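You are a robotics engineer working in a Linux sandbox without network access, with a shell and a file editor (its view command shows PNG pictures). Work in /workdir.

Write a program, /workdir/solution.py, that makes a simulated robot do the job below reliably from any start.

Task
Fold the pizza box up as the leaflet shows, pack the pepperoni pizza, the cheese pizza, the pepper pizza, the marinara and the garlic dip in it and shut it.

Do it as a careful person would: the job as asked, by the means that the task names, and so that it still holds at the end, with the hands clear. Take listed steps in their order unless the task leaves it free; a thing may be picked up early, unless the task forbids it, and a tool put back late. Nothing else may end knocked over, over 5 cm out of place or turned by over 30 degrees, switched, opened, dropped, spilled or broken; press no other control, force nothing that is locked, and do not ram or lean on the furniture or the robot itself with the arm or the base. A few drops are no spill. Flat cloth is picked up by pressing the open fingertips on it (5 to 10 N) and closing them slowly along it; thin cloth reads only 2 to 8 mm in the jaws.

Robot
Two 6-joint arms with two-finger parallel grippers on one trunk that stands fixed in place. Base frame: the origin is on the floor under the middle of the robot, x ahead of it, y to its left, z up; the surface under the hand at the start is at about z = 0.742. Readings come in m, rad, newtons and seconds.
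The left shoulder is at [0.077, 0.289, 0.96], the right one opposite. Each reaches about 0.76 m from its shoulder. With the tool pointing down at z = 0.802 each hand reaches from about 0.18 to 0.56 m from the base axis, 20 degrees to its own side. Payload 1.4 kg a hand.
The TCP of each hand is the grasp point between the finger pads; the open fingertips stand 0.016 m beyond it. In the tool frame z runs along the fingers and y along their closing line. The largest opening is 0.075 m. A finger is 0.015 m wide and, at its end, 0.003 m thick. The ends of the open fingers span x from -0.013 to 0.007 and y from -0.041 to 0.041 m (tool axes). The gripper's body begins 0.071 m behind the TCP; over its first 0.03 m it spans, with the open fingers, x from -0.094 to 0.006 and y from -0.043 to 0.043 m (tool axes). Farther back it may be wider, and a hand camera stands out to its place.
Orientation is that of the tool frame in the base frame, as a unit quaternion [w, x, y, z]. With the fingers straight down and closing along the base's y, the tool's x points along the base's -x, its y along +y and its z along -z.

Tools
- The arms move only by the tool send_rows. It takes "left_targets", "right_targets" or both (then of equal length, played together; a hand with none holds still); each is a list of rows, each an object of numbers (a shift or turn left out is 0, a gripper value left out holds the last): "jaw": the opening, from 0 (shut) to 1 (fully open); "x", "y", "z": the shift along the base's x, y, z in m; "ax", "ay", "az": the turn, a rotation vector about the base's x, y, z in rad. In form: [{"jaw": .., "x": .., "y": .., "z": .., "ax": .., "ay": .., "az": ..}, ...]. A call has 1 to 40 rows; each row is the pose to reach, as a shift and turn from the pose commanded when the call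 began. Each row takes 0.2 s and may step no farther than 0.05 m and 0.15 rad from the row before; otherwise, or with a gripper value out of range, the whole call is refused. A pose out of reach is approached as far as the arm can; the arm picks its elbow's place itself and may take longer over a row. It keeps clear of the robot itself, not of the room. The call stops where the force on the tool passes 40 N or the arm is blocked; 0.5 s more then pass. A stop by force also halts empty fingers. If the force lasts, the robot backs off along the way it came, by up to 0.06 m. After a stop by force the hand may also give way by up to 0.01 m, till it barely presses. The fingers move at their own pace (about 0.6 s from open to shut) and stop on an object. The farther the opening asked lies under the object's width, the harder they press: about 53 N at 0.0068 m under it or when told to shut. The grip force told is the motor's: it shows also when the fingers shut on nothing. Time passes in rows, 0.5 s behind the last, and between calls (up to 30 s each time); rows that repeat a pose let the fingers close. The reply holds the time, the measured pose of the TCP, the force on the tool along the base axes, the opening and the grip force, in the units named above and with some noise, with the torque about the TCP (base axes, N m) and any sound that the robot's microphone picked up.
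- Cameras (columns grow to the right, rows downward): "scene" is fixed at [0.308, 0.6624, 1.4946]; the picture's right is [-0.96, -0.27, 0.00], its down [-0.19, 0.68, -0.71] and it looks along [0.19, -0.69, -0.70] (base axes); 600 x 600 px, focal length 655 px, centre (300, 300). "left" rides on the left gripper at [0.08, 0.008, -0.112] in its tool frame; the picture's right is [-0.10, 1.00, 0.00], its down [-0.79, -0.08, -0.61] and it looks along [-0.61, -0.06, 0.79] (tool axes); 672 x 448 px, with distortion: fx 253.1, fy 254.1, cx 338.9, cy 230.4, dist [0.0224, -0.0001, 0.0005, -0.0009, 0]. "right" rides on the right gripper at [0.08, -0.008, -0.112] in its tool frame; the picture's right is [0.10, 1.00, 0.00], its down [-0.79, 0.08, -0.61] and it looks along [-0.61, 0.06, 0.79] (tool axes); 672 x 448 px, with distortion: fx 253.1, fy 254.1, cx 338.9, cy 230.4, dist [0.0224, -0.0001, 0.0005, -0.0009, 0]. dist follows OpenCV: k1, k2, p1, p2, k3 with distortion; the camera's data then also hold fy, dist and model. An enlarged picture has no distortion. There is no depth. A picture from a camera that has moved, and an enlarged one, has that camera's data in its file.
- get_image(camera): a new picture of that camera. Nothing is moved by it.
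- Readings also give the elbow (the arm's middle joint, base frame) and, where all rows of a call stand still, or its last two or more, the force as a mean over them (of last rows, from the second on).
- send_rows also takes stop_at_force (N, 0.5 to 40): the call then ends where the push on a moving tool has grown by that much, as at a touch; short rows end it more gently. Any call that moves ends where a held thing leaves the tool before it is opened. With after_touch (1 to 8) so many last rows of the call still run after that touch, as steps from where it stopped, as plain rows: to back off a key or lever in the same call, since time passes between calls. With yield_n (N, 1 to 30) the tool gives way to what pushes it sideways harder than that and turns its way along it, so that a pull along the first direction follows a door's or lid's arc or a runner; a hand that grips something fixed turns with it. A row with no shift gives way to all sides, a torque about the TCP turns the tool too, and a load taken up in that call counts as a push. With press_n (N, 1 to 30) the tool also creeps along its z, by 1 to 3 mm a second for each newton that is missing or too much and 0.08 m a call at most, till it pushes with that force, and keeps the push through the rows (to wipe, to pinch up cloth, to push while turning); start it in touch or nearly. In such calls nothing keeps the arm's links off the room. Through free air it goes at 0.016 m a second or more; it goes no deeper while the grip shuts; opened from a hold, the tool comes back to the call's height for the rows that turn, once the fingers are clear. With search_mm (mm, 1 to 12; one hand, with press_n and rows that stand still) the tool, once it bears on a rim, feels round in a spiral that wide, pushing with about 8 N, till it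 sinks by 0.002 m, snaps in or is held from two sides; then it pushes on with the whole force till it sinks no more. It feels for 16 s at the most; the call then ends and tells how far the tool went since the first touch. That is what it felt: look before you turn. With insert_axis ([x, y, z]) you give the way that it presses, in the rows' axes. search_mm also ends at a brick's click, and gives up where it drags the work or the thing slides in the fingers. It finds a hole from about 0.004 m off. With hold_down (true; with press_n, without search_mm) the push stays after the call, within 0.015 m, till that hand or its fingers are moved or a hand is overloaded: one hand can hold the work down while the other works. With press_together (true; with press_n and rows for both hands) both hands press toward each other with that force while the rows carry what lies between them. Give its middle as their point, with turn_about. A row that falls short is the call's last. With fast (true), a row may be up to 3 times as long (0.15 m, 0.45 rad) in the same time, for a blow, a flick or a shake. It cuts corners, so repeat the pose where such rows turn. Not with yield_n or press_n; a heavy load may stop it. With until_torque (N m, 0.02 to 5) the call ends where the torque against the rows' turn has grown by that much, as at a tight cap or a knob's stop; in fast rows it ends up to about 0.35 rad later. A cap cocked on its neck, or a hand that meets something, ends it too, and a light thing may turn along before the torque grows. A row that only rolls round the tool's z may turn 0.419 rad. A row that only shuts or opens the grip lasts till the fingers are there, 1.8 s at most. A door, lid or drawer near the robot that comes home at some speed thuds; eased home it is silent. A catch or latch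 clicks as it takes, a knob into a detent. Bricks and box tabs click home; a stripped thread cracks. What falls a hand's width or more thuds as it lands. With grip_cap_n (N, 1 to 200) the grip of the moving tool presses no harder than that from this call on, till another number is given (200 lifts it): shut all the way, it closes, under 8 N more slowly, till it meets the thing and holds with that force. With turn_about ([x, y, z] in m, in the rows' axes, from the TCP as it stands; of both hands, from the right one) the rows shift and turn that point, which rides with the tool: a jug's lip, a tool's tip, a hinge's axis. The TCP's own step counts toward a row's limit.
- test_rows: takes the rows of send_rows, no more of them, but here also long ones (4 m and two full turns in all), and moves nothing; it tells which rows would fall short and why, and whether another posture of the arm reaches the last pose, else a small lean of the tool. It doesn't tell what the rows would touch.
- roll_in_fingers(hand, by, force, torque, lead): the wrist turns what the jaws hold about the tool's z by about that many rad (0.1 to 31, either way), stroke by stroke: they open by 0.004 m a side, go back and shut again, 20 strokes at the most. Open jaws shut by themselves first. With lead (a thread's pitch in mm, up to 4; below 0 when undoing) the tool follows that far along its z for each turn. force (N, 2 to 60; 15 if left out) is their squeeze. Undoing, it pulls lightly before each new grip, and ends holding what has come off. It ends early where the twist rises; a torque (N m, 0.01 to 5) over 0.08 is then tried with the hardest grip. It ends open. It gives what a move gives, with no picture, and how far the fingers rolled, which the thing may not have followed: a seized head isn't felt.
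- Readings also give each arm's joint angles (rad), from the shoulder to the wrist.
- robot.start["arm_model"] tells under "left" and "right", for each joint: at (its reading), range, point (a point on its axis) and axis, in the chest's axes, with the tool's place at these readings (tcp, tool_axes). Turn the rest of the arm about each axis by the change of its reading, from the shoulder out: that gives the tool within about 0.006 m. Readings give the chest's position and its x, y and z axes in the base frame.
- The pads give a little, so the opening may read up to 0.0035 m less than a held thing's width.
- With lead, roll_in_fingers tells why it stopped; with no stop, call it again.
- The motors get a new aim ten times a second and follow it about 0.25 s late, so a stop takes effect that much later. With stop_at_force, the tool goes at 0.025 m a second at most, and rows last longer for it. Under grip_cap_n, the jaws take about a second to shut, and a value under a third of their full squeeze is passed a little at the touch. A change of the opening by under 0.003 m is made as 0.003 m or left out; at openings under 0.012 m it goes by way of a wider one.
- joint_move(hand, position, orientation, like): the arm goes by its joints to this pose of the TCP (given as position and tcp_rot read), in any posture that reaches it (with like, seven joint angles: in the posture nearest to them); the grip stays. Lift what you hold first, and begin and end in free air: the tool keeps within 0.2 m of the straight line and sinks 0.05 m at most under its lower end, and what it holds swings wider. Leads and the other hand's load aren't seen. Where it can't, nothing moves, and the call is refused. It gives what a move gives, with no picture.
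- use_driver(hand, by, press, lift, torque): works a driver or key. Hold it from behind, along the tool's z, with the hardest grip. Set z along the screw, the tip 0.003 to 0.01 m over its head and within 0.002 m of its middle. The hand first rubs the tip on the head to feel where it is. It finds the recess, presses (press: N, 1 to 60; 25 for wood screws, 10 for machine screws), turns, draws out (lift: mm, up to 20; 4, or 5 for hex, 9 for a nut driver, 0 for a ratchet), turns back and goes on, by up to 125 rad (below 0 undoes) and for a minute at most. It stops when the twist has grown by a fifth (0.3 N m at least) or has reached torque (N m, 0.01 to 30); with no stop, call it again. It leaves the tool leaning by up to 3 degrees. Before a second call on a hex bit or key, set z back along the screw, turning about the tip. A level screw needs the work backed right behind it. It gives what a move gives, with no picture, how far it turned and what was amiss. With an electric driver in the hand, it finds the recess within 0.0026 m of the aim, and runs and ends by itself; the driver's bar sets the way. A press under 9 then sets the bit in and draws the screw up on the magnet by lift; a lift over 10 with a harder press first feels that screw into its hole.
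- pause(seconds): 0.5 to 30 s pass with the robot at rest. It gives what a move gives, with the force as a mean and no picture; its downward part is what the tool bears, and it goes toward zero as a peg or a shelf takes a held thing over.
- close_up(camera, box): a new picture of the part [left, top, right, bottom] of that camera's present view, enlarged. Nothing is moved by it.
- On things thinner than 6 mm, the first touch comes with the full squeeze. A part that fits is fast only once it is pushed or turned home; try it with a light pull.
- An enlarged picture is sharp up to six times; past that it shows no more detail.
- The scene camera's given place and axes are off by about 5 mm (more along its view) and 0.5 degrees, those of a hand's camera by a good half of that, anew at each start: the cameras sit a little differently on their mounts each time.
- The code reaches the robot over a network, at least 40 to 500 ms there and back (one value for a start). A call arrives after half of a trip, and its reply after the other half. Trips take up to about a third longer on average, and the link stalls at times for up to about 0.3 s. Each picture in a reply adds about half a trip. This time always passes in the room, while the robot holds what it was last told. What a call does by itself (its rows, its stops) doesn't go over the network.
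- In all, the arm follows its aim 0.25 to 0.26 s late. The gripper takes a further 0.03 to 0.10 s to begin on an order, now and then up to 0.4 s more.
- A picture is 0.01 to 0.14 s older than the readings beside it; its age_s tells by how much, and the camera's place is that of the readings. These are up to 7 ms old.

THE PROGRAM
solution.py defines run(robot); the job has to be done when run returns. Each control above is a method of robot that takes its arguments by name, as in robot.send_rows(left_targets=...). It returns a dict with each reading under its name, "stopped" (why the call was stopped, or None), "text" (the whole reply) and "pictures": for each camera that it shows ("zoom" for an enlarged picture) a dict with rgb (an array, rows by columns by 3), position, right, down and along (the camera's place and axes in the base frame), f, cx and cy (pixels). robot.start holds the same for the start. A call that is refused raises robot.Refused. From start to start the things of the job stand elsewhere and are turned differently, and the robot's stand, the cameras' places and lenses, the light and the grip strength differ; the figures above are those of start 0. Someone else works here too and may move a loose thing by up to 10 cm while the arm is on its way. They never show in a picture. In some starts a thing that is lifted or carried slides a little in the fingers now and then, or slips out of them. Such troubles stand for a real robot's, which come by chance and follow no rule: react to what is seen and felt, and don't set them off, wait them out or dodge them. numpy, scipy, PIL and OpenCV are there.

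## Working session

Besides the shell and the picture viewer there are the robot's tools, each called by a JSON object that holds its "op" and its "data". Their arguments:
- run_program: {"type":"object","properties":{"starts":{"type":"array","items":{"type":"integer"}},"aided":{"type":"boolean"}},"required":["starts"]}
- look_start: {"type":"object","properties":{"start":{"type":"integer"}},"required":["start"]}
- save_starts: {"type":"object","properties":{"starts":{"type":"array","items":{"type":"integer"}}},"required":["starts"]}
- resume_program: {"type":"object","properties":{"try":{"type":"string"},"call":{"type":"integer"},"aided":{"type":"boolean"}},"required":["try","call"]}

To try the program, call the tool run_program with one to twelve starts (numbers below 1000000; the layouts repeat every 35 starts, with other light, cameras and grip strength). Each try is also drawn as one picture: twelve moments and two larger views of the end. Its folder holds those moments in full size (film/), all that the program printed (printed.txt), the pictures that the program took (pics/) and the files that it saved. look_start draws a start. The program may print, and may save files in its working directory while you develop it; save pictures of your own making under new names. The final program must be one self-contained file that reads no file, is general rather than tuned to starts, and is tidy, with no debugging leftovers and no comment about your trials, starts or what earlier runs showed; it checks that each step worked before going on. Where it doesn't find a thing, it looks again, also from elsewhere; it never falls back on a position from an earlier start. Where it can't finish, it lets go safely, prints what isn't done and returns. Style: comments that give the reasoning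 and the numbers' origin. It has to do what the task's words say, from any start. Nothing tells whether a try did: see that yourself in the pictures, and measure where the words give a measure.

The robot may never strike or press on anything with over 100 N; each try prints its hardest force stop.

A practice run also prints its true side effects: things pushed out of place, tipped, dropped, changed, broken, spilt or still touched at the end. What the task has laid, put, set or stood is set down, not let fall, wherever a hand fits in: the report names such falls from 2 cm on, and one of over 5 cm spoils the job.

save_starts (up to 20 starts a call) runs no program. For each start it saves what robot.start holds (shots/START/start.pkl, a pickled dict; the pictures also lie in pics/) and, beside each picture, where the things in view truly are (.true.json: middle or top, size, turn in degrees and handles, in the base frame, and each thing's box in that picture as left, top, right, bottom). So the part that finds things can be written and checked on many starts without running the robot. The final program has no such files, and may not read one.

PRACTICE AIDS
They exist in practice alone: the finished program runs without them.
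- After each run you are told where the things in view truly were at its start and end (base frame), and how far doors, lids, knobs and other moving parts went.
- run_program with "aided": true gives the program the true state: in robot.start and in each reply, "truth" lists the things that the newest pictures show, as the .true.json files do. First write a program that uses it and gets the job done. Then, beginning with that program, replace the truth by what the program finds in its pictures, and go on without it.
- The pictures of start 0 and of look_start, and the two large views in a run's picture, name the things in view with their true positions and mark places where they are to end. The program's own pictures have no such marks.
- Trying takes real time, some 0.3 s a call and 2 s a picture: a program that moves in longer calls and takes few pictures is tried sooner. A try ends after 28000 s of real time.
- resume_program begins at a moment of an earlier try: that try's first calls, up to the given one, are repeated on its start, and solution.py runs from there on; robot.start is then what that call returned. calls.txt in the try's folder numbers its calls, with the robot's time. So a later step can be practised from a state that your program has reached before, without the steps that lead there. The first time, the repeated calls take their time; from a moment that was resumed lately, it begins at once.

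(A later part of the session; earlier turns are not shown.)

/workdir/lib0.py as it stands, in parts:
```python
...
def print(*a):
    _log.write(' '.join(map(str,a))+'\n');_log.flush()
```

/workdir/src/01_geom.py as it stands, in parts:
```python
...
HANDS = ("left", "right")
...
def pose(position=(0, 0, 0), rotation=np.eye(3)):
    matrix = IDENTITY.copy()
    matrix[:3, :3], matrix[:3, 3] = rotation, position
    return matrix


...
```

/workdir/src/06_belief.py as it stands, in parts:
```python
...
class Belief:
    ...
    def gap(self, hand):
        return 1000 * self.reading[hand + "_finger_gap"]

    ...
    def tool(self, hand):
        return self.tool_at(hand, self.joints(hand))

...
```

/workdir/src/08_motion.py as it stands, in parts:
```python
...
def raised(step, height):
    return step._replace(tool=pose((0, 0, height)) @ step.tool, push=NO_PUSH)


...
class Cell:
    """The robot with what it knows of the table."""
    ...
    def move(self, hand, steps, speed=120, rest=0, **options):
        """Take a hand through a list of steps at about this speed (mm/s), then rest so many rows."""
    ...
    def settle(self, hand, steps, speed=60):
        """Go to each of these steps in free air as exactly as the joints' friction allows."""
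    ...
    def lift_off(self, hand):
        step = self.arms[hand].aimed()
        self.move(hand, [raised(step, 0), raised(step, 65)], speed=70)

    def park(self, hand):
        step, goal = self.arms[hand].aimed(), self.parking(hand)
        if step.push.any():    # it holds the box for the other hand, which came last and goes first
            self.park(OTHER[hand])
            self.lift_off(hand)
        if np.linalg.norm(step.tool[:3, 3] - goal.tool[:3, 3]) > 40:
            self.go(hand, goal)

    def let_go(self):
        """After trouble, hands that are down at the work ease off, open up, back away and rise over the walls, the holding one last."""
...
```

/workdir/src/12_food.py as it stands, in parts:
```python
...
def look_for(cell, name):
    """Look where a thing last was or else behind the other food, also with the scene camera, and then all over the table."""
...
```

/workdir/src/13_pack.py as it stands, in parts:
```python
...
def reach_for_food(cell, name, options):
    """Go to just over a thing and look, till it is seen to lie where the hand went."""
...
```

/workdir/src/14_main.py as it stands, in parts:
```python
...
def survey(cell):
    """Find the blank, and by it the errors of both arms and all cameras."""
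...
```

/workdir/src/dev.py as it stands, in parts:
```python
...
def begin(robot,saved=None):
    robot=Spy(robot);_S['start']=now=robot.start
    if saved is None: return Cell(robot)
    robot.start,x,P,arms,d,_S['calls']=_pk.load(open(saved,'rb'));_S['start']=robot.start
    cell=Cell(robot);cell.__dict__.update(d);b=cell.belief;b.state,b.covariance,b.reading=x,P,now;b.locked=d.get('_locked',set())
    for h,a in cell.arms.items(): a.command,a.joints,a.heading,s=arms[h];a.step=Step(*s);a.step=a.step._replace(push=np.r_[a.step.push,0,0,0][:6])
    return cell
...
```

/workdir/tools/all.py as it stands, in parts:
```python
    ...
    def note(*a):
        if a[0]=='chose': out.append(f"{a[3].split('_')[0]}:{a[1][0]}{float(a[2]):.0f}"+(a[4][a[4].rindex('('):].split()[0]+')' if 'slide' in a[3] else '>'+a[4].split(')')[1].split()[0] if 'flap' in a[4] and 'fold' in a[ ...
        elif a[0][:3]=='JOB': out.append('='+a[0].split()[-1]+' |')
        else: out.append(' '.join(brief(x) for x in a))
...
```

{"op": "run_program", "data": {"starts": [45,51,85,36], "aided": true}}

```text
start 45: the program ran to its end; ended at 589 s after 228 calls; force stops 0; side effects: pz cheese was dropped, not set down; cheese pizza was let fall 5 cm into its place; pepper pizza was let fall 5 cm into its place; picture: runs/088_start45/film.png
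truly, at the start (base frame, m): pizza box middle [0.381, -0.158, 0.748], turned -94.0 degrees; pepperoni pizza middle [0.582, 0.08, 0.764], turned -96.0 degrees; pizza box inside top [0.383, -0.158, 0.749], turned -94.0 degrees; cheese pizza middle [0.509, 0.088, 0.764], turned -94.0 degrees; pepper pizza middle [0.435, 0.096, 0.764], turned -97.0 degrees; marinara middle [0.368, 0.144, 0.765], turned -96.0 degrees; garlic dip middle [0.359, 0.065, 0.765], turned -96.0 degrees; pizza box front wall middle [0.28, -0.152, 0.748], turned to -0.0 degrees (shut 90.0, open 0.0); pizza box left front ear middle [0.286, -0.036, 0.748], turned to -0.0 degrees (shut 90.0, open 0.0); pizza box wall top middle [0.252, -0.15, 0.748], turned to -0.0 degrees (shut 90.0, open 0.0); pizza box left side middle [0.388, -0.042, 0.748], turned to 0.0 degrees (shut 90.0, open 0.0); pizza box inner wall middle [0.225, -0.148, 0.748], turned to 0.0 degrees (shut 90.0, open 0.0); pizza box back wall middle [0.482, -0.165, 0.748], turned to -0.0 degrees (shut 90.0, open 0.0); pizza box right front ear middle [0.271, -0.268, 0.748], turned to -0.0 degrees (shut 90.0, open 0.0); pizza box left back ear middle [0.489, -0.049, 0.748], turned to 0.0 degrees (shut 90.0, open 0.0); pizza box right side middle [0.374, -0.274, 0.748], turned to 0.0 degrees (shut 90.0, open 0.0)
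truly, at the end (base frame, m): pizza box middle [0.381, -0.158, 0.748], turned -94.0 degrees; pepperoni pizza middle [0.582, 0.08, 0.764], turned -96.0 degrees; pizza box inside top [0.383, -0.158, 0.749], turned -94.0 degrees; cheese pizza middle [0.512, 0.087, 0.764], turned -94.0 degrees; pepper pizza middle [0.414, 0.031, 0.764], turned -99.0 degrees; marinara middle [0.368, 0.144, 0.765], turned -96.0 degrees; garlic dip middle [0.359, 0.065, 0.765], turned -96.0 degrees; folded orange t-shirt middle [0.286, -0.413, 0.777], turned -95.0 degrees; orange t-shirt middle [0.399, 0.347, 0.773], its own corners (two of the hem, then the upper outer ends) [[0.416, 0.289, 0.752], [0.373, 0.32, 0.748], [0.434, 0.352, 0.747], [0.254, 0.362, 0.754]], the middle of its top edge [0.366, 0.391, 0.748], 20% lying open; folded orange t-shirt middle [0.283, -0.421, 0.757], turned -98.0 degrees; pizza box right side middle [0.374, -0.274, 0.748], turned to 0.0 degrees (shut 90.0, open 0.0); pizza box right front ear middle [0.271, -0.268, 0.748], turned to -0.0 degrees (shut 90.0, open 0.0); pizza box right back ear middle [0.474, -0.28, 0.748], turned to 0.0 degrees (shut 90.0, open 0.0); prize tray middle [0.504, -0.43, 0.761], turned -96.0 degrees; pizza box front wall middle [0.28, -0.152, 0.748], turned to -0.0 degrees (shut 90.0, open 0.0); pizza box wall top middle [0.252, -0.15, 0.748], turned to -0.0 degrees (shut 90.0, open 0.0)
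truly, parts that move: pizza box front wall turns from 90 (shut) to 0 (open) degrees: -0 at the start, -0 to -0 on the way, -0 at the end; pizza box left front ear turns from 90 (shut) to 0 (open) degrees: -0 at the start, -0 to -0 on the way, -0 at the end; pizza box wall top turns from 90 (shut) to 0 (open) degrees: -0 at the start, -0 to -0 on the way, -0 at the end; pizza box left side turns from 90 (shut) to 0 (open) degrees: 0 at the start, 0 to 0 on the way, 0 at the end; pizza box inner wall turns from 90 (shut) to 0 (open) degrees: 0 at the start, 0 to 0 on the way, 0 at the end; pizza box back wall turns from 90 (shut) to 0 (open) degrees: -0 at the start, -0 to -0 on the way, -0 at the end; pizza box right front ear turns from 90 (shut) to 0 (open) degrees: -0 at the start, -0 to -0 on the way, -0 at the end; pizza box left back ear turns from 90 (shut) to 0 (open) degrees: 0 at the start, 0 to 0 on the way, 0 at the end

start 51: the program ran to its end; ended at 534 s after 215 calls; force stops 0; side effects: none; picture: runs/088_start51/film.png
truly, at the start (base frame, m): pizza box middle [0.324, -0.105, 0.736], turned -93.0 degrees; pepperoni pizza middle [0.617, 0.126, 0.752], turned -89.0 degrees; pizza box inside top [0.326, -0.106, 0.738], turned -93.0 degrees; cheese pizza middle [0.543, 0.126, 0.752], turned -87.0 degrees; pepper pizza middle [0.469, 0.126, 0.752], turned -90.0 degrees; marinara middle [0.396, 0.165, 0.753], turned -90.0 degrees; garlic dip middle [0.397, 0.085, 0.753], turned -90.0 degrees; pizza box front wall middle [0.223, -0.1, 0.736], turned to -0.0 degrees (shut 90.0, open 0.0); pizza box wall top middle [0.195, -0.099, 0.736], turned to -0.0 degrees (shut 90.0, open 0.0); pizza box left front ear middle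 [0.227, 0.015, 0.736], turned to -0.0 degrees (shut 90.0, open 0.0); pizza box inner wall middle [0.168, -0.098, 0.736], turned to -0.0 degrees (shut 90.0, open 0.0); pizza box left side middle [0.33, 0.011, 0.736], turned to 0.0 degrees (shut 90.0, open 0.0); pizza box right front ear middle [0.216, -0.216, 0.736], turned to -0.0 degrees (shut 90.0, open 0.0); pizza box right side middle [0.318, -0.222, 0.736], turned to 0.0 degrees (shut 90.0, open 0.0); pizza box back wall middle [0.425, -0.11, 0.736], turned to -0.0 degrees (shut 90.0, open 0.0); pizza box left back ear middle [0.43, 0.005, 0.736], turned to 0.0 degrees (shut 90.0, open 0.0)
truly, at the end (base frame, m): pizza box middle [0.324, -0.105, 0.736], turned -93.0 degrees; pepperoni pizza middle [0.617, 0.126, 0.752], turned -89.0 degrees; pizza box inside top [0.326, -0.106, 0.738], turned -93.0 degrees; cheese pizza middle [0.537, 0.13, 0.752], turned -88.0 degrees; pepper pizza middle [0.466, 0.127, 0.752], turned -91.0 degrees; marinara middle [0.397, 0.165, 0.753], turned -90.0 degrees; garlic dip middle [0.397, 0.085, 0.753], turned -90.0 degrees; folded orange t-shirt middle [0.379, -0.398, 0.766], turned -89.0 degrees; orange t-shirt middle [0.404, 0.37, 0.761], its own corners (two of the hem, then the upper outer ends) [[0.427, 0.315, 0.74], [0.38, 0.341, 0.736], [0.437, 0.38, 0.736], [0.258, 0.368, 0.742]], the middle of its top edge [0.365, 0.41, 0.736], 20% lying open; folded orange t-shirt middle [0.377, -0.406, 0.745], turned -91.0 degrees; pizza box right side middle [0.318, -0.222, 0.736], turned to 0.0 degrees (shut 90.0, open 0.0); pizza box right back ear middle [0.419, -0.226, 0.736], turned to 0.0 degrees (shut 90.0, open 0.0); pizza box right lid wing middle [0.519, -0.221, 0.736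], turned to 0.0 degrees (shut 90.0, open 0.0); prize tray middle [0.599, -0.389, 0.75], turned -90.0 degrees; crayons middle [0.601, 0.361, 0.745], turned -84.0 degrees; pizza box back wall middle [0.425, -0.11, 0.736], turned to -0.0 degrees (shut 90.0, open 0.0)
truly, parts that move: pizza box front wall turns from 90 (shut) to 0 (open) degrees: -0 at the start, -0 to -0 on the way, -0 at the end; pizza box wall top turns from 90 (shut) to 0 (open) degrees: -0 at the start, -0 to -0 on the way, -0 at the end; pizza box left front ear turns from 90 (shut) to 0 (open) degrees: -0 at the start, -0 to -0 on the way, -0 at the end; pizza box inner wall turns from 90 (shut) to 0 (open) degrees: -0 at the start, -0 to -0 on the way, -0 at the end; pizza box left side turns from 90 (shut) to 0 (open) degrees: 0 at the start, 0 to 0 on the way, 0 at the end; pizza box right front ear turns from 90 (shut) to 0 (open) degrees: -0 at the start, -0 to -0 on the way, -0 at the end; pizza box right side turns from 90 (shut) to 0 (open) degrees: 0 at the start, 0 to 0 on the way, 0 at the end; pizza box back wall turns from 90 (shut) to 0 (open) degrees: -0 at the start, -0 to -0 on the way, -0 at the end

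start 85: the program ran to its end; ended at 527 s after 212 calls; force stops 0; side effects: cheese pizza was let fall 5 cm into its place; picture: runs/088_start85/film.png
truly, at the start (base frame, m): pizza box middle [0.465, -0.183, 0.74], turned -87.0 degrees; pepperoni pizza middle [0.61, 0.11, 0.756], turned -83.0 degrees; pizza box inside top [0.467, -0.183, 0.741], turned -87.0 degrees; cheese pizza middle [0.537, 0.102, 0.756], turned -81.0 degrees; pepper pizza middle [0.463, 0.094, 0.756], turned -84.0 degrees; marinara middle [0.387, 0.126, 0.757], turned -84.0 degrees; garlic dip middle [0.396, 0.046, 0.757], turned -84.0 degrees; pizza box left front ear middle [0.357, -0.073, 0.74], turned to -0.0 degrees (shut 90.0, open 0.0); pizza box inner wall middle [0.308, -0.191, 0.74], turned to 0.0 degrees (shut 90.0, open 0.0); pizza box wall top middle [0.336, -0.19, 0.74], turned to -0.0 degrees (shut 90.0, open 0.0); pizza box front wall middle [0.364, -0.188, 0.74], turned to -0.0 degrees (shut 90.0, open 0.0); pizza box left side middle [0.459, -0.067, 0.74], turned to 0.0 degrees (shut 90.0, open 0.0); orange t-shirt middle [0.373, 0.33, 0.765], its own corners (two of the hem, then the upper outer ends) [[0.402, 0.278, 0.744], [0.353, 0.298, 0.74], [0.405, 0.343, 0.739], [0.228, 0.313, 0.745]], the middle of its top edge [0.331, 0.365, 0.74], 20% lying open; pizza box right front ear middle [0.368, -0.304, 0.74], turned to -0.0 degrees (shut 90.0, open 0.0); pizza box left back ear middle [0.56, -0.063, 0.74], turned to 0.0 degrees (shut 90.0, open 0.0); wooden serving board middle [0.496, 0.097, 0.742], turned -84.0 degrees
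truly, at the end (base frame, m): pizza box middle [0.465, -0.183, 0.74], turned -87.0 degrees; pepperoni pizza middle [0.611, 0.11, 0.756], turned -83.0 degrees; pizza box inside top [0.467, -0.183, 0.741], turned -87.0 degrees; cheese pizza middle [0.523, 0.053, 0.756], turned -83.0 degrees; pepper pizza middle [0.453, 0.091, 0.756], turned -85.0 degrees; marinara middle [0.388, 0.126, 0.757], turned -84.0 degrees; garlic dip middle [0.397, 0.046, 0.757], turned -84.0 degrees; orange t-shirt middle [0.373, 0.33, 0.765], its own corners (two of the hem, then the upper outer ends) [[0.402, 0.278, 0.744], [0.353, 0.298, 0.74], [0.405, 0.343, 0.739], [0.228, 0.313, 0.745]], the middle of its top edge [0.331, 0.365, 0.74], 20% lying open; folded orange t-shirt middle [0.429, -0.436, 0.769], turned -83.0 degrees; pizza box right front ear middle [0.368, -0.304, 0.74], turned to -0.0 degrees (shut 90.0, open 0.0); folded orange t-shirt middle [0.428, -0.444, 0.749], turned -85.0 degrees; pizza box right side middle [0.471, -0.299, 0.74], turned to 0.0 degrees (shut 90.0, open 0.0); pizza box inner wall middle [0.308, -0.191, 0.74], turned to 0.0 degrees (shut 90.0, open 0.0); pizza box wall top middle [0.336, -0.19, 0.74], turned to -0.0 degrees (shut 90.0, open 0.0); pizza box front wall middle [0.364, -0.188, 0.74], turned to -0.0 degrees (shut 90.0, open 0.0); crayons middle [0.57, 0.342, 0.748], turned -78.0 degrees
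truly, parts that move: pizza box left front ear turns from 90 (shut) to 0 (open) degrees: -0 at the start, -0 to -0 on the way, -0 at the end; pizza box inner wall turns from 90 (shut) to 0 (open) degrees: 0 at the start, 0 to 0 on the way, 0 at the end; pizza box wall top turns from 90 (shut) to 0 (open) degrees: -0 at the start, -0 to -0 on the way, -0 at the end; pizza box front wall turns from 90 (shut) to 0 (open) degrees: -0 at the start, -0 to -0 on the way, -0 at the end; pizza box left side turns from 90 (shut) to 0 (open) degrees: 0 at the start, 0 to 0 on the way, 0 at the end; pizza box right front ear turns from 90 (shut) to 0 (open) degrees: -0 at the start, -0 to -0 on the way, -0 at the end; pizza box left back ear turns from 90 (shut) to 0 (open) degrees: 0 at the start, 0 to 0 on the way, 0 at the end; pizza box right side turns from 90 (shut) to 0 (open) degrees: 0 at the start, 0 to 0 on the way, 0 at the end

start 36: the program ran to its end; ended at 794 s after 326 calls; force stops 0; side effects: pz cheese was dropped, not set down; cheese pizza was let fall 5 cm into its place; picture: runs/088_start36/film.png
truly, at the start (base frame, m): pizza box middle [0.388, -0.152, 0.75], turned -93.0 degrees; pepperoni pizza middle [0.556, 0.12, 0.766], turned -90.0 degrees; pizza box inside top [0.389, -0.152, 0.751], turned -93.0 degrees; cheese pizza middle [0.482, 0.121, 0.766], turned -88.0 degrees; pepper pizza middle [0.408, 0.122, 0.766], turned -91.0 degrees; marinara middle [0.337, 0.164, 0.767], turned -91.0 degrees; garlic dip middle [0.335, 0.084, 0.767], turned -91.0 degrees; pizza box front wall middle [0.287, -0.147, 0.75], turned to -0.0 degrees (shut 90.0, open 0.0); pizza box wall top middle [0.259, -0.146, 0.75], turned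 to -0.0 degrees (shut 90.0, open 0.0); pizza box left front ear middle [0.291, -0.031, 0.75], turned to -0.0 degrees (shut 90.0, open 0.0); pizza box inner wall middle [0.231, -0.144, 0.75], turned to 0.0 degrees (shut 90.0, open 0.0); pizza box left side middle [0.394, -0.036, 0.75], turned to 0.0 degrees (shut 90.0, open 0.0); pizza box right front ear middle [0.28, -0.263, 0.75], turned to -0.0 degrees (shut 90.0, open 0.0); pizza box right side middle [0.382, -0.268, 0.75], turned to 0.0 degrees (shut 90.0, open 0.0); pizza box back wall middle [0.489, -0.157, 0.75], turned to -0.0 degrees (shut 90.0, open 0.0); pizza box left back ear middle [0.494, -0.041, 0.75], turned to 0.0 degrees (shut 90.0, open 0.0)
truly, at the end (base frame, m): pizza box middle [0.388, -0.152, 0.75], turned -93.0 degrees; pepperoni pizza middle [0.563, 0.112, 0.766], turned -90.0 degrees; pizza box inside top [0.389, -0.152, 0.751], turned -93.0 degrees; cheese pizza middle [0.475, 0.088, 0.766], turned -89.0 degrees; pepper pizza middle [0.396, 0.128, 0.766], turned -95.0 degrees; marinara middle [0.337, 0.163, 0.767], turned -91.0 degrees; garlic dip middle [0.335, 0.083, 0.767], turned -91.0 degrees; folded orange t-shirt middle [0.308, -0.399, 0.779], turned -90.0 degrees; orange t-shirt middle [0.348, 0.368, 0.775], its own corners (two of the hem, then the upper outer ends) [[0.37, 0.313, 0.754], [0.324, 0.339, 0.75], [0.382, 0.377, 0.749], [0.202, 0.369, 0.755]], the middle of its top edge [0.31, 0.409, 0.75], 20% lying open; folded orange t-shirt middle [0.306, -0.407, 0.759], turned -92.0 degrees; pizza box right side middle [0.382, -0.268, 0.75], turned to 0.0 degrees (shut 90.0, open 0.0); pizza box right front ear middle [0.28, -0.263, 0.75], turned to -0.0 degrees (shut 90.0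, open 0.0); pizza box right back ear middle [0.483, -0.273, 0.75], turned to 0.0 degrees (shut 90.0, open 0.0); prize tray middle [0.527, -0.395, 0.763], turned -91.0 degrees; crayons middle [0.545, 0.355, 0.758], turned -85.0 degrees; pizza box front wall middle [0.287, -0.147, 0.75], turned to -0.0 degrees (shut 90.0, open 0.0)
truly, parts that move: pizza box front wall turns from 90 (shut) to 0 (open) degrees: -0 at the start, -0 to -0 on the way, -0 at the end; pizza box wall top turns from 90 (shut) to 0 (open) degrees: -0 at the start, -0 to -0 on the way, -0 at the end; pizza box left front ear turns from 90 (shut) to 0 (open) degrees: -0 at the start, -0 to -0 on the way, -0 at the end; pizza box inner wall turns from 90 (shut) to 0 (open) degrees: 0 at the start, 0 to 0 on the way, 0 at the end; pizza box left side turns from 90 (shut) to 0 (open) degrees: 0 at the start, 0 to 0 on the way, 0 at the end; pizza box right front ear turns from 90 (shut) to 0 (open) degrees: -0 at the start, -0 to -0 on the way, -0 at the end; pizza box right side turns from 90 (shut) to 0 (open) degrees: 0 at the start, 0 to 0 on the way, 0 at the end; pizza box back wall turns from 90 (shut) to 0 (open) degrees: -0 at the start, -0 to -0 on the way, -0 at the end
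```

```bash
cd /workdir && python3 - <<'EOF'
import glob
for r in sorted(glob.glob('runs/088_start*')):
    key=None;ev=''
    for l in open(r+'/log.txt'):
        if 'left the tool' in l: ev+='L'+l.split('row ')[1].split()[0]
        if l.startswith('CYC'):
            w=l.split()
            if w[1:3]!=key: key=w[1:3];print('\n',r[-2:],*key,end=': ')
            print('>'.join(x.split('/')[0] for x in w[3:5])+ev,end=' ');ev=''
        if l.startswith('no') or 'Trace' in l: print('\n',l[:80],end='')
EOF
```

```text
 36 2.50 4.50: 38.0>0.0L5 38.5>34.0 38.5>0.0L5 38.2>35.1 37.7>34.7 38.2>34.7 38.2>33.8 38.3>34.0 34.7>34.7 38.2>0.0L4 38.1>35.0 37.6>0.0L4 38.1>33.7 34.8>34.8 34.3>34.3 35.1>35.1 35.1>0.0L10 34.8>0.0L7 
 36 2.50 2.50: 38.5>38.5 36.6>36.6 38.2>38.2 36.9>36.9 38.4>38.4 38.1>38.0 38.6>38.6 38.2>38.2 36.9>36.9 38.4>38.4 38.0>38.0 36.9>36.9 40.1>0.0L9 38.5>38.5 38.1>38.1 37.8>37.8 38.3>38.3 38.0>38.0 
 36 3.70 3.70: 35.3>35.3 35.5>35.5 35.0>35.0 37.7>37.3L1 0.0>0.0 35.4>35.4 35.7>35.7 35.2>35.2 35.5>35.5 35.1>35.1 35.5>35.5 35.7>35.7 37.6>37.6 35.1>35.1 35.4>35.4 38.1>38.1 35.5>35.5 35.1>35.1 
 45 2.50 4.50: 37.4>37.4 37.1>37.1 38.9>35.6 36.7>36.7 38.2>34.2 38.9>0.7L11 39.2>36.4 40.7>0.0L5 37.1>37.1 37.1>37.1 36.7>36.7 36.7>36.7 38.5>35.6 39.2>36.0 38.5>35.6 38.2>34.6 39.2>36.0 38.9>34.6 
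 45 2.50 2.50: 38.2>38.2 37.1>0.0L7 37.4>37.4 38.9>38.9 38.5>38.5 38.2>38.2 37.1>37.1 37.1>37.1 38.9>0.0L8 36.7>36.7 41.4>41.4 40.7>41.0 36.7>36.7 40.0>35.3 35.6>35.6 35.3>35.3 38.5>38.5 35.3>35.3 
 no no arm can get at the pepperoni pizza

 51 2.50 4.50: 36.8>36.8 41.4>37.7 36.8>36.8 38.6>36.3 39.1>38.4 39.1>38.4 37.0>37.0 36.6>36.6 41.4>36.8 38.6>38.9 38.6>34.7 36.8>36.8 36.8>36.8 41.2>36.3 40.9>0.0L5 38.6>35.2 37.3>37.3 37.3>37.3 
 51 2.50 2.50: 38.9>38.9 41.4>41.4 40.7>17.0L12 38.6>38.6 37.0>37.0 38.6>38.6 36.8>36.8 38.4>38.4 38.4>38.4 38.9>38.9 38.9>38.9 37.5>37.5 36.8>36.8 38.6>38.6 36.8>36.8 38.6>38.6 38.4>38.4 39.1>35.9 
 no no arm can get at the pepperoni pizza

 85 2.50 4.50: 37.3>37.3 39.0>35.1 39.2>38.0 37.1>37.1 38.8>35.0 37.1>37.1 37.2>37.2 38.9>35.1 38.8>35.3 39.1>35.2 38.9>34.9 39.0>35.2 37.2>37.2 39.0>35.4 39.2>35.5 39.1>0.0L4 39.6>0.0L4 38.7>38.1 
 85 2.50 2.50: 38.8>38.8 37.7>37.7 37.6>37.6 40.1>40.2 37.6>37.6 39.0>39.0 37.1>37.1 38.8>38.8 38.8>38.8 37.7>37.7 38.6>38.6 38.6>38.6 37.6>37.6 39.9>39.9 38.8>38.8 38.6>0.0L11 38.7>38.7 40.3>37.6 
 no no arm can get at the pepperoni pizza
```

```bash
cd /workdir; cat > exp.py <<'EOF'
_call=Cell.call
def call(self,c,**k):
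    r=_call(self,c,**k)
    if r['stopped']: note('STOP %.1f/%.1f'%(r[self.last_moved+'_finger_gap']*1000,r[self.last_moved+'_finger_force']))
    return r
Cell.call=call
@guarded
def run(robot):
    cell=begin(robot);survey(cell)
    for name in ("pepper pizza","cheese pizza"):
        n=0
        while n<39:
            try:
                look_for(cell,name)
                options=[(abs(s-25),partial(pack_path,cell,name,t,s,0)) for t in (0,180) for s in (15,25,35,45)]
                options=[(d,partial(lambda m,*a:m()[:2],m,0,m.args[2:])) for d,m in options]
                hand,make=reach_for_food(cell,name,options)
                near,(around,held)=make()
                if not n: home=held.tool[:3,3]
                cell.settle(hand,near[1:]);cell.move(hand,[around],speed=50,rest=1)
                while n<39:
                    n+=1;out=[];p=n%3
                    def g(): r=cell.belief.reading;out.append('%.1f/%.1f'%(r[hand+'_finger_gap']*1000,r[hand+'_finger_force']))
                    cell.move(hand,[held],rest=10,grip_cap_n=3);g()
                    h=held;gap=cell.belief.gap(hand)
                    if gap<25: cell.move(hand,[around,raised(around,60)],rest=3);break
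                    if p:
                        h=held._replace(squeeze=False,gap=gap-.5 if p==1 else min(gap-.5,36.5))
                        cell.move(hand,[h],rest=3,grip_cap_n=200 if p==1 else 6.5)
                    g()
                    up=raised(h,60);side=up._replace(tool=pose((0,-45 if home[1]-up.tool[1,3]<5 else 45,0))@up.tool)
                    cell.move(hand,[up,side,up],speed=80);g()
                    if cell.belief.gap(hand)<25:
                        note('CYC',p,*out,'DROP');cell.move(hand,[raised(around,60)],rest=3);break
                    cell.move(hand,[h],speed=80,rest=1);g()
                    cell.move(hand,[around],rest=3)
                    note('CYC',p,*out)
                else: cell.lift_off(hand)
            except Trouble as e:
                note('no',e);cell.let_go();break
    for h in HANDS: cell.park(h)
EOF
./mk; cat > tools/cyc.py <<'EOF'
import glob,sys
for r in sorted(glob.glob(f'runs/{sys.argv[1]}_start*')):
    ev='';P={}
    for l in open(r+'/log.txt'):
        if 'left the tool' in l and 'TEXT' in l: ev+='L'+l.split('row ')[1].split()[0]
        if l.startswith('STOP'): ev+='@'+l.split()[1]
        if l.startswith('CYC'):
            w=l.split();g=[float(x.split('/')[0]) for x in w[2:6] if '/' in x]
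            P.setdefault(w[1],[]).append('>'.join('%.0f'%x for i,x in enumerate(g) if not i or abs(x-g[i-1])>.7)+ev);ev=''
        if l.startswith('no') or 'Trace' in l: print(l[:80],end='')
    for p in sorted(P): print(r[-2:],p,len(P[p]),':',*P[p])
EOF
```

```text
(no output)
```

{"op": "run_program", "data": {"starts": [45,36], "aided": true}}

```text
start 45: the program ran to its end; ended at 1074 s after 438 calls; force stops 0; side effects: pz cheese broken; pz pepper broken; pz pepper was dropped, not set down; pepper pizza was let fall 5 cm into its place; picture: runs/089_start45/film.png
truly, at the start (base frame, m): pizza box middle [0.381, -0.158, 0.748], turned -94.0 degrees; pepperoni pizza middle [0.582, 0.08, 0.764], turned -96.0 degrees; pizza box inside top [0.383, -0.158, 0.749], turned -94.0 degrees; cheese pizza middle [0.509, 0.088, 0.764], turned -94.0 degrees; pepper pizza middle [0.435, 0.096, 0.764], turned -97.0 degrees; marinara middle [0.368, 0.144, 0.765], turned -96.0 degrees; garlic dip middle [0.359, 0.065, 0.765], turned -96.0 degrees; pizza box front wall middle [0.28, -0.152, 0.748], turned to -0.0 degrees (shut 90.0, open 0.0); pizza box left front ear middle [0.286, -0.036, 0.748], turned to -0.0 degrees (shut 90.0, open 0.0); pizza box wall top middle [0.252, -0.15, 0.748], turned to -0.0 degrees (shut 90.0, open 0.0); pizza box left side middle [0.388, -0.042, 0.748], turned to 0.0 degrees (shut 90.0, open 0.0); pizza box inner wall middle [0.225, -0.148, 0.748], turned to 0.0 degrees (shut 90.0, open 0.0); pizza box back wall middle [0.482, -0.165, 0.748], turned to -0.0 degrees (shut 90.0, open 0.0); pizza box right front ear middle [0.271, -0.268, 0.748], turned to -0.0 degrees (shut 90.0, open 0.0); pizza box left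 back ear middle [0.489, -0.049, 0.748], turned to 0.0 degrees (shut 90.0, open 0.0); pizza box right side middle [0.374, -0.274, 0.748], turned to 0.0 degrees (shut 90.0, open 0.0)
truly, at the end (base frame, m): pizza box middle [0.381, -0.158, 0.748], turned -94.0 degrees; pepperoni pizza middle [0.609, 0.061, 0.764], turned -93.0 degrees; pizza box inside top [0.383, -0.158, 0.749], turned -94.0 degrees; cheese pizza middle [0.533, 0.083, 0.764], turned -89.0 degrees; pepper pizza middle [0.447, 0.096, 0.764], turned -100.0 degrees; marinara middle [0.385, 0.125, 0.765], turned -97.0 degrees; garlic dip middle [0.378, 0.045, 0.765], turned -96.0 degrees; folded orange t-shirt middle [0.286, -0.413, 0.777], turned -95.0 degrees; orange t-shirt middle [0.399, 0.347, 0.773], its own corners (two of the hem, then the upper outer ends) [[0.416, 0.289, 0.752], [0.373, 0.32, 0.748], [0.434, 0.352, 0.747], [0.254, 0.362, 0.754]], the middle of its top edge [0.366, 0.391, 0.748], 20% lying open; folded orange t-shirt middle [0.283, -0.421, 0.757], turned -98.0 degrees; pizza box right side middle [0.374, -0.274, 0.748], turned to 0.0 degrees (shut 90.0, open 0.0); pizza box right front ear middle [0.271, -0.268, 0.748], turned to -0.0 degrees (shut 90.0, open 0.0); pizza box right back ear middle [0.474, -0.28, 0.748], turned to 0.0 degrees (shut 90.0, open 0.0); prize tray middle [0.504, -0.43, 0.761], turned -96.0 degrees; pizza box front wall middle [0.28, -0.152, 0.748], turned to -0.0 degrees (shut 90.0, open 0.0); pizza box wall top middle [0.252, -0.15, 0.748], turned to -0.0 degrees (shut 90.0, open 0.0)
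truly, parts that move: pizza box front wall turns from 90 (shut) to 0 (open) degrees: -0 at the start, -0 to -0 on the way, -0 at the end; pizza box left front ear turns from 90 (shut) to 0 (open) degrees: -0 at the start, -0 to -0 on the way, -0 at the end; pizza box wall top turns from 90 (shut) to 0 (open) degrees: -0 at the start, -0 to -0 on the way, -0 at the end; pizza box left side turns from 90 (shut) to 0 (open) degrees: 0 at the start, 0 to 0 on the way, 0 at the end; pizza box inner wall turns from 90 (shut) to 0 (open) degrees: 0 at the start, 0 to 0 on the way, 0 at the end; pizza box back wall turns from 90 (shut) to 0 (open) degrees: -0 at the start, -0 to -0 on the way, -0 at the end; pizza box right front ear turns from 90 (shut) to 0 (open) degrees: -0 at the start, -0 to -0 on the way, -0 at the end; pizza box left back ear turns from 90 (shut) to 0 (open) degrees: 0 at the start, 0 to 0 on the way, 0 at the end

start 36: the program ran to its end; ended at 1024 s after 405 calls; force stops 0; side effects: pz cheese broken; pz pepper broken; picture: runs/089_start36/film.png
truly, at the start (base frame, m): pizza box middle [0.388, -0.152, 0.75], turned -93.0 degrees; pepperoni pizza middle [0.556, 0.12, 0.766], turned -90.0 degrees; pizza box inside top [0.389, -0.152, 0.751], turned -93.0 degrees; cheese pizza middle [0.482, 0.121, 0.766], turned -88.0 degrees; pepper pizza middle [0.408, 0.122, 0.766], turned -91.0 degrees; marinara middle [0.337, 0.164, 0.767], turned -91.0 degrees; garlic dip middle [0.335, 0.084, 0.767], turned -91.0 degrees; pizza box front wall middle [0.287, -0.147, 0.75], turned to -0.0 degrees (shut 90.0, open 0.0); pizza box wall top middle [0.259, -0.146, 0.75], turned to -0.0 degrees (shut 90.0, open 0.0); pizza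 box left front ear middle [0.291, -0.031, 0.75], turned to -0.0 degrees (shut 90.0, open 0.0); pizza box inner wall middle [0.231, -0.144, 0.75], turned to 0.0 degrees (shut 90.0, open 0.0); pizza box left side middle [0.394, -0.036, 0.75], turned to 0.0 degrees (shut 90.0, open 0.0); pizza box right front ear middle [0.28, -0.263, 0.75], turned to -0.0 degrees (shut 90.0, open 0.0); pizza box right side middle [0.382, -0.268, 0.75], turned to 0.0 degrees (shut 90.0, open 0.0); pizza box back wall middle [0.489, -0.157, 0.75], turned to -0.0 degrees (shut 90.0, open 0.0); pizza box left back ear middle [0.494, -0.041, 0.75], turned to 0.0 degrees (shut 90.0, open 0.0)
truly, at the end (base frame, m): pizza box middle [0.388, -0.152, 0.75], turned -93.0 degrees; pepperoni pizza middle [0.556, 0.12, 0.766], turned -90.0 degrees; pizza box inside top [0.389, -0.152, 0.751], turned -93.0 degrees; cheese pizza middle [0.501, 0.122, 0.766], turned -87.0 degrees; pepper pizza middle [0.404, 0.085, 0.766], turned -92.0 degrees; marinara middle [0.337, 0.163, 0.767], turned -91.0 degrees; garlic dip middle [0.336, 0.083, 0.767], turned -91.0 degrees; folded orange t-shirt middle [0.308, -0.399, 0.779], turned -90.0 degrees; orange t-shirt middle [0.348, 0.368, 0.775], its own corners (two of the hem, then the upper outer ends) [[0.37, 0.313, 0.754], [0.324, 0.339, 0.75], [0.382, 0.377, 0.749], [0.202, 0.369, 0.755]], the middle of its top edge [0.31, 0.409, 0.75], 20% lying open; folded orange t-shirt middle [0.306, -0.407, 0.759], turned -92.0 degrees; pizza box right side middle [0.382, -0.268, 0.75], turned to 0.0 degrees (shut 90.0, open 0.0); pizza box right front ear middle [0.28, -0.263, 0.75], turned to -0.0 degrees (shut 90.0, open 0.0); pizza box right back ear middle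 [0.483, -0.273, 0.75], turned to 0.0 degrees (shut 90.0, open 0.0); prize tray middle [0.527, -0.395, 0.763], turned -91.0 degrees; crayons middle [0.545, 0.355, 0.758], turned -85.0 degrees; pizza box front wall middle [0.287, -0.147, 0.75], turned to -0.0 degrees (shut 90.0, open 0.0)
truly, parts that move: pizza box front wall turns from 90 (shut) to 0 (open) degrees: -0 at the start, -0 to -0 on the way, -0 at the end; pizza box wall top turns from 90 (shut) to 0 (open) degrees: -0 at the start, -0 to -0 on the way, -0 at the end; pizza box left front ear turns from 90 (shut) to 0 (open) degrees: -0 at the start, -0 to -0 on the way, -0 at the end; pizza box inner wall turns from 90 (shut) to 0 (open) degrees: 0 at the start, 0 to 0 on the way, 0 at the end; pizza box left side turns from 90 (shut) to 0 (open) degrees: 0 at the start, 0 to 0 on the way, 0 at the end; pizza box right front ear turns from 90 (shut) to 0 (open) degrees: -0 at the start, -0 to -0 on the way, -0 at the end; pizza box right side turns from 90 (shut) to 0 (open) degrees: 0 at the start, 0 to 0 on the way, 0 at the end; pizza box back wall turns from 90 (shut) to 0 (open) degrees: -0 at the start, -0 to -0 on the way, -0 at the end
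```

```bash
cd /workdir && python3 tools/cyc.py 089
```

```text
no the cheese pizza isn't to be found
36 0 22 : 32 32 32 32 34>31 32 32 32 32 32 31 32 34 38 36 32 32 32 32 30 30 30
36 1 23 : 38>37 37 31 32 32 32 32 32 32 32 32 32 34>34 35 38>37 38>31>37 32 35 35>34 32 30 30 30
36 2 22 : 30 34 32 32 32 32 32 32 31 32 31 32 32 38>37L2@37.1/4.8 35 33 32 32 32>31 30 30 29>28
no the cheese pizza doesn't stay in its place
45 0 24 : 41>0L9@10.1/0.1 35 36>1L8@18.4/0.0 35 32 32 32 32 31 32 32 33 33 35 34 35 35 34 35 35 35 35 34 34
45 1 25 : 37 38 36L5@35.3/1.5 33 33 32 32 32 32 32 32 32>31L7@31.0/0.0 33 36 35 35 35 35 36 35 35 35 35 35L9@34.6/4.7 36
45 2 24 : 37 39>37>36L2@37.8/4.1 36 33 35 31 32 31 32 32 31 34 33 33 35 35 35 35 35 35 35 35 35 36
```

```bash
cd /workdir; python3 - <<'EOF'
s=open('exp.py').read()
a=s.index("                    n+=1;out=[];p=n%3");b=s.index("                    up=raised")
s=s[:a]+"""                    n+=1;out=[];p=name[0]
                    def g(): r=cell.belief.reading;out.append('%.1f/%.1f'%(r[hand+'_finger_gap']*1000,r[hand+'_finger_force']))
                    cell.move(hand,[held],rest=10,grip_cap_n=3.3);g()
                    h=held;gap=cell.belief.gap(hand)
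                    if gap<25: cell.move(hand,[around,raised(around,60)],rest=3);break
                    h=held._replace(squeeze=False,gap=gap-.5);cell.arms[hand].step=h
                    cell.move(hand,[h],rest=3)
                    cell.move(hand,[h],rest=1,grip_cap_n=8)
                    g()
"""+s[b:]
s=s.replace("cell.move(hand,[around],rest=3)\n","cell.move(hand,[around],rest=3,grip_cap_n=3.3)\n")
open('exp.py','w').write(s)
EOF
./mk
```

```text
(no output)
```

{"op": "run_program", "data": {"starts": [45,36], "aided": true}}

```text
start 45: the program ran to its end; ended at 1457 s after 621 calls; force stops 0; side effects: pz cheese broken; pz pepper broken; picture: runs/090_start45/film.png
truly, at the start (base frame, m): pizza box middle [0.381, -0.158, 0.748], turned -94.0 degrees; pepperoni pizza middle [0.582, 0.08, 0.764], turned -96.0 degrees; pizza box inside top [0.383, -0.158, 0.749], turned -94.0 degrees; cheese pizza middle [0.509, 0.088, 0.764], turned -94.0 degrees; pepper pizza middle [0.435, 0.096, 0.764], turned -97.0 degrees; marinara middle [0.368, 0.144, 0.765], turned -96.0 degrees; garlic dip middle [0.359, 0.065, 0.765], turned -96.0 degrees; pizza box front wall middle [0.28, -0.152, 0.748], turned to -0.0 degrees (shut 90.0, open 0.0); pizza box left front ear middle [0.286, -0.036, 0.748], turned to -0.0 degrees (shut 90.0, open 0.0); pizza box wall top middle [0.252, -0.15, 0.748], turned to -0.0 degrees (shut 90.0, open 0.0); pizza box left side middle [0.388, -0.042, 0.748], turned to 0.0 degrees (shut 90.0, open 0.0); pizza box inner wall middle [0.225, -0.148, 0.748], turned to 0.0 degrees (shut 90.0, open 0.0); pizza box back wall middle [0.482, -0.165, 0.748], turned to -0.0 degrees (shut 90.0, open 0.0); pizza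 box right front ear middle [0.271, -0.268, 0.748], turned to -0.0 degrees (shut 90.0, open 0.0); pizza box left back ear middle [0.489, -0.049, 0.748], turned to 0.0 degrees (shut 90.0, open 0.0); pizza box right side middle [0.374, -0.274, 0.748], turned to 0.0 degrees (shut 90.0, open 0.0)
truly, at the end (base frame, m): pizza box middle [0.381, -0.158, 0.748], turned -94.0 degrees; pepperoni pizza middle [0.587, 0.078, 0.764], turned -96.0 degrees; pizza box inside top [0.383, -0.158, 0.749], turned -94.0 degrees; cheese pizza middle [0.494, 0.098, 0.764], turned -96.0 degrees; pepper pizza middle [0.424, 0.102, 0.764], turned -99.0 degrees; marinara middle [0.373, 0.143, 0.765], turned -97.0 degrees; garlic dip middle [0.364, 0.064, 0.765], turned -96.0 degrees; folded orange t-shirt middle [0.286, -0.413, 0.777], turned -95.0 degrees; orange t-shirt middle [0.399, 0.347, 0.773], its own corners (two of the hem, then the upper outer ends) [[0.416, 0.289, 0.752], [0.373, 0.32, 0.748], [0.434, 0.352, 0.747], [0.254, 0.362, 0.754]], the middle of its top edge [0.366, 0.391, 0.748], 20% lying open; folded orange t-shirt middle [0.283, -0.421, 0.757], turned -98.0 degrees; pizza box right side middle [0.374, -0.274, 0.748], turned to 0.0 degrees (shut 90.0, open 0.0); pizza box right front ear middle [0.271, -0.268, 0.748], turned to -0.0 degrees (shut 90.0, open 0.0); pizza box right back ear middle [0.474, -0.28, 0.748], turned to 0.0 degrees (shut 90.0, open 0.0); prize tray middle [0.504, -0.43, 0.761], turned -96.0 degrees; pizza box front wall middle [0.28, -0.152, 0.748], turned to -0.0 degrees (shut 90.0, open 0.0); pizza box wall top middle [0.252, -0.15, 0.748], turned to -0.0 degrees (shut 90.0, open 0.0)
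truly, parts that move: pizza box front wall turns from 90 (shut) to 0 (open) degrees: -0 at the start, -0 to -0 on the way, -0 at the end; pizza box left front ear turns from 90 (shut) to 0 (open) degrees: -0 at the start, -0 to -0 on the way, -0 at the end; pizza box wall top turns from 90 (shut) to 0 (open) degrees: -0 at the start, -0 to -0 on the way, -0 at the end; pizza box left side turns from 90 (shut) to 0 (open) degrees: 0 at the start, 0 to 0 on the way, 0 at the end; pizza box inner wall turns from 90 (shut) to 0 (open) degrees: 0 at the start, 0 to 0 on the way, 0 at the end; pizza box back wall turns from 90 (shut) to 0 (open) degrees: -0 at the start, -0 to -0 on the way, -0 at the end; pizza box right front ear turns from 90 (shut) to 0 (open) degrees: -0 at the start, -0 to -0 on the way, -0 at the end; pizza box left back ear turns from 90 (shut) to 0 (open) degrees: 0 at the start, 0 to 0 on the way, 0 at the end

start 36: the program ran to its end; ended at 287 s after 128 calls; force stops 0; side effects: pz pepper broken; pepper pizza was let fall 5 cm into its place; picture: runs/090_start36/film.png
truly, at the start (base frame, m): pizza box middle [0.388, -0.152, 0.75], turned -93.0 degrees; pepperoni pizza middle [0.556, 0.12, 0.766], turned -90.0 degrees; pizza box inside top [0.389, -0.152, 0.751], turned -93.0 degrees; cheese pizza middle [0.482, 0.121, 0.766], turned -88.0 degrees; pepper pizza middle [0.408, 0.122, 0.766], turned -91.0 degrees; marinara middle [0.337, 0.164, 0.767], turned -91.0 degrees; garlic dip middle [0.335, 0.084, 0.767], turned -91.0 degrees; pizza box front wall middle [0.287, -0.147, 0.75], turned to -0.0 degrees (shut 90.0, open 0.0); pizza box wall top middle [0.259, -0.146, 0.75], turned to -0.0 degrees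 (shut 90.0, open 0.0); pizza box left front ear middle [0.291, -0.031, 0.75], turned to -0.0 degrees (shut 90.0, open 0.0); pizza box inner wall middle [0.231, -0.144, 0.75], turned to 0.0 degrees (shut 90.0, open 0.0); pizza box left side middle [0.394, -0.036, 0.75], turned to 0.0 degrees (shut 90.0, open 0.0); pizza box right front ear middle [0.28, -0.263, 0.75], turned to -0.0 degrees (shut 90.0, open 0.0); pizza box right side middle [0.382, -0.268, 0.75], turned to 0.0 degrees (shut 90.0, open 0.0); pizza box back wall middle [0.489, -0.157, 0.75], turned to -0.0 degrees (shut 90.0, open 0.0); pizza box left back ear middle [0.494, -0.041, 0.75], turned to 0.0 degrees (shut 90.0, open 0.0)
truly, at the end (base frame, m): pizza box middle [0.388, -0.152, 0.75], turned -93.0 degrees; pepperoni pizza middle [0.556, 0.12, 0.766], turned -90.0 degrees; pizza box inside top [0.389, -0.152, 0.751], turned -93.0 degrees; cheese pizza middle [0.485, 0.121, 0.766], turned -92.0 degrees; pepper pizza middle [0.441, 0.141, 0.765], turned -93.0 degrees; marinara middle [0.337, 0.163, 0.767], turned -91.0 degrees; garlic dip middle [0.335, 0.083, 0.767], turned -91.0 degrees; folded orange t-shirt middle [0.308, -0.399, 0.779], turned -90.0 degrees; orange t-shirt middle [0.348, 0.368, 0.775], its own corners (two of the hem, then the upper outer ends) [[0.37, 0.313, 0.754], [0.324, 0.339, 0.75], [0.382, 0.377, 0.749], [0.202, 0.369, 0.755]], the middle of its top edge [0.31, 0.409, 0.75], 20% lying open; folded orange t-shirt middle [0.306, -0.407, 0.759], turned -92.0 degrees; pizza box right side middle [0.382, -0.268, 0.75], turned to 0.0 degrees (shut 90.0, open 0.0); pizza box right front ear middle [0.28, -0.263, 0.75], turned to -0.0 degrees (shut 90.0, open 0.0); pizza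 box right back ear middle [0.483, -0.273, 0.75], turned to 0.0 degrees (shut 90.0, open 0.0); prize tray middle [0.527, -0.395, 0.763], turned -91.0 degrees; crayons middle [0.545, 0.355, 0.758], turned -85.0 degrees; pizza box front wall middle [0.287, -0.147, 0.75], turned to -0.0 degrees (shut 90.0, open 0.0)
truly, parts that move: pizza box front wall turns from 90 (shut) to 0 (open) degrees: -0 at the start, -0 to -0 on the way, -0 at the end; pizza box wall top turns from 90 (shut) to 0 (open) degrees: -0 at the start, -0 to -0 on the way, -0 at the end; pizza box left front ear turns from 90 (shut) to 0 (open) degrees: -0 at the start, -0 to -0 on the way, -0 at the end; pizza box inner wall turns from 90 (shut) to 0 (open) degrees: 0 at the start, 0 to 0 on the way, 0 at the end; pizza box left side turns from 90 (shut) to 0 (open) degrees: 0 at the start, 0 to 0 on the way, 0 at the end; pizza box right front ear turns from 90 (shut) to 0 (open) degrees: -0 at the start, -0 to -0 on the way, -0 at the end; pizza box right side turns from 90 (shut) to 0 (open) degrees: 0 at the start, 0 to 0 on the way, 0 at the end; pizza box back wall turns from 90 (shut) to 0 (open) degrees: -0 at the start, -0 to -0 on the way, -0 at the end
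```

```bash
cd /workdir && python3 tools/cyc.py 090
```

```text
no no arm can get at the pepper pizza
no no arm can get at the cheese pizza
36 p 13 : 38>37L2@36.9/3.8 32 31 32 32 31 31 32 32 32 32 32L7@32.8/0.0 26
no the pepper pizza doesn't stay in its place
45 c 39 : 38L2@37.8/0.0 35 34 33 32 36>30>36L2@29.9/8.4 35L4@34.6/1.6 32 32 32 32 31 32 31 32 32 35>34>35L2@33.8/0.0 33>35>32L2@34.6/5.6 31 31 33L2@32.8/2.5L4@32.8/2.5 35L5@34.2/1.2 31 31 33>32L2@32.0/0.0 30 30 31 30 28 30 33L5@32.8/1.4 29 29 29 26 27 27 27>26L4@25.6/0.0
45 p 33 : 35 36 37 41 41L2@40.7/2.2 39>38L2@38.5/1.6L3@38.9/2.4L2@38.9/2.5 38L2@38.2/3.7L2@37.8/2.8 38 40 38L2@37.4/2.9L2@37.4/3.2 37L5@36.7/0.3 36 38 38L2@38.2/4.6 41>40L2@40.3/0.0L5@40.7/1.0 38L2@37.8/0.1 36L2@35.6/4.8 34 36 36>29>35L2@28.8/17.6 32 32 32 32 32 28 30>27>30L2@27.4/6.8 28 28 28 28 30 30L2@29.5/3.5L5@29.2/0.0
```

```bash
cd /workdir; for r in runs/083_start* runs/087_start*; do grep -h " pressed \|#.* held shut\| shut l\| shut r" $r/log.txt | tail -1 | sed 's/.*err \(\[[^]]*\]\).*/\1/' | tr '\n' ' '; done; W=200 tools/lg 087_start37 swung 17 | cut -c1-130
```

```text
[1.3 0.9 1.4] [ 1.3 -0.6  0.9] [ 0.   2.3 -1.7] [ 0.5 -0.1  1. ] [ 2.3 -0.   0.5] [ 0.7 -1.   0.7] [ 1.6 -1.4  1.3] [-0.1  1.9 -2.3] [-0.2  0.1 -1.4] [ 6.9 -9.9  9. ] [ 0.4 -0.1 -0.3] [ 2.3 -2.   1.8] [-0.8 -0.4 -0. ] [ 0.5 -0.  -0.7] [ 0.   1.1 -0.6] [ 0.7 -0.6  1.3] [-1.3  1.  -2.1] [ 0.2  2.2 -2.7] [ 2.7 -1.8  1.2] [ 2.4 -9.4  9.2] [0.5 0.6 0.5] [ 1.9  1.8 -0.6] [-0.7  2.3 -2.6] #830 stop r tip [93.9 41.9 -5.2] err [-4.8 -2.8 -5. ] rot [-0.7 1.4 -0.1] F [0. 1.7 20.8] gap 0.0/33.3 T rbe=90
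#833 work [-0.5 0.5 0.1] l tip [-36.2 58.2 101.3] err [-2.2 0.2 -0.5] rot [-0.2 0.4 -0.2] F [0.7 0.9 1.8] gap 59.1/0.1 T lid=63 li
#835 work [2.7 1.6 -0.2] l tip [-22.2 58.2 92.9] err [-1.1 0.2 0.1] rot [-0.1 0.3 -0.2] F [-3.8 -0.9 2. ] gap 59.4/2.0 T back=88 l
#838 work [3.2 1.5 -0.5] l tip [-28.3 58.7 67.6] err [-0. 0.7 -1.5] rot [-0. 0.3 -0.1] F [-4.4 -0.7 2.6] gap 59.4/2.0 T lid=80 lip
 snap 839 
#840 work [-0.3 -0.1 -1.5] l tip [-32.8 59.2 63.3] err [0.3 1.2 -3.2] rot [-0.2 0.2 -0.3] F [0.4 0.4 2. ] gap 69.5/0.4 T lbe=90 li
#841 work [-0.5 0.2 -1.4] l tip [-35.7 57.7 66.9] err [2.3 -0.3 -2.2] rot [-0.1 -0.7 0.1] F [-0.2 -0.2 1.1] gap 74.5/0.1 T lid=83
#843 work [-0.7 1. -0.9] l tip [-48.3 57.6 58.4] err [-0.7 -0.4 0.4] rot [-0.1 -0.2 -0.2] F [0.4 -1.3 2. ] gap 74.4/0.1 T lip=88
 snap 844 
#845 pressed l tip [-48.4 57.6 58. ] err [-0.8 -0.4 -0. ] rot [-0.1 -0.2 -0.2] F [-0.1 0.5 1.6] gap 74.4/0.1 T lip=87
 snap 849 T lip=86
 look 853_left q=0.75 
JOB shut the lid #0 -> 181
```

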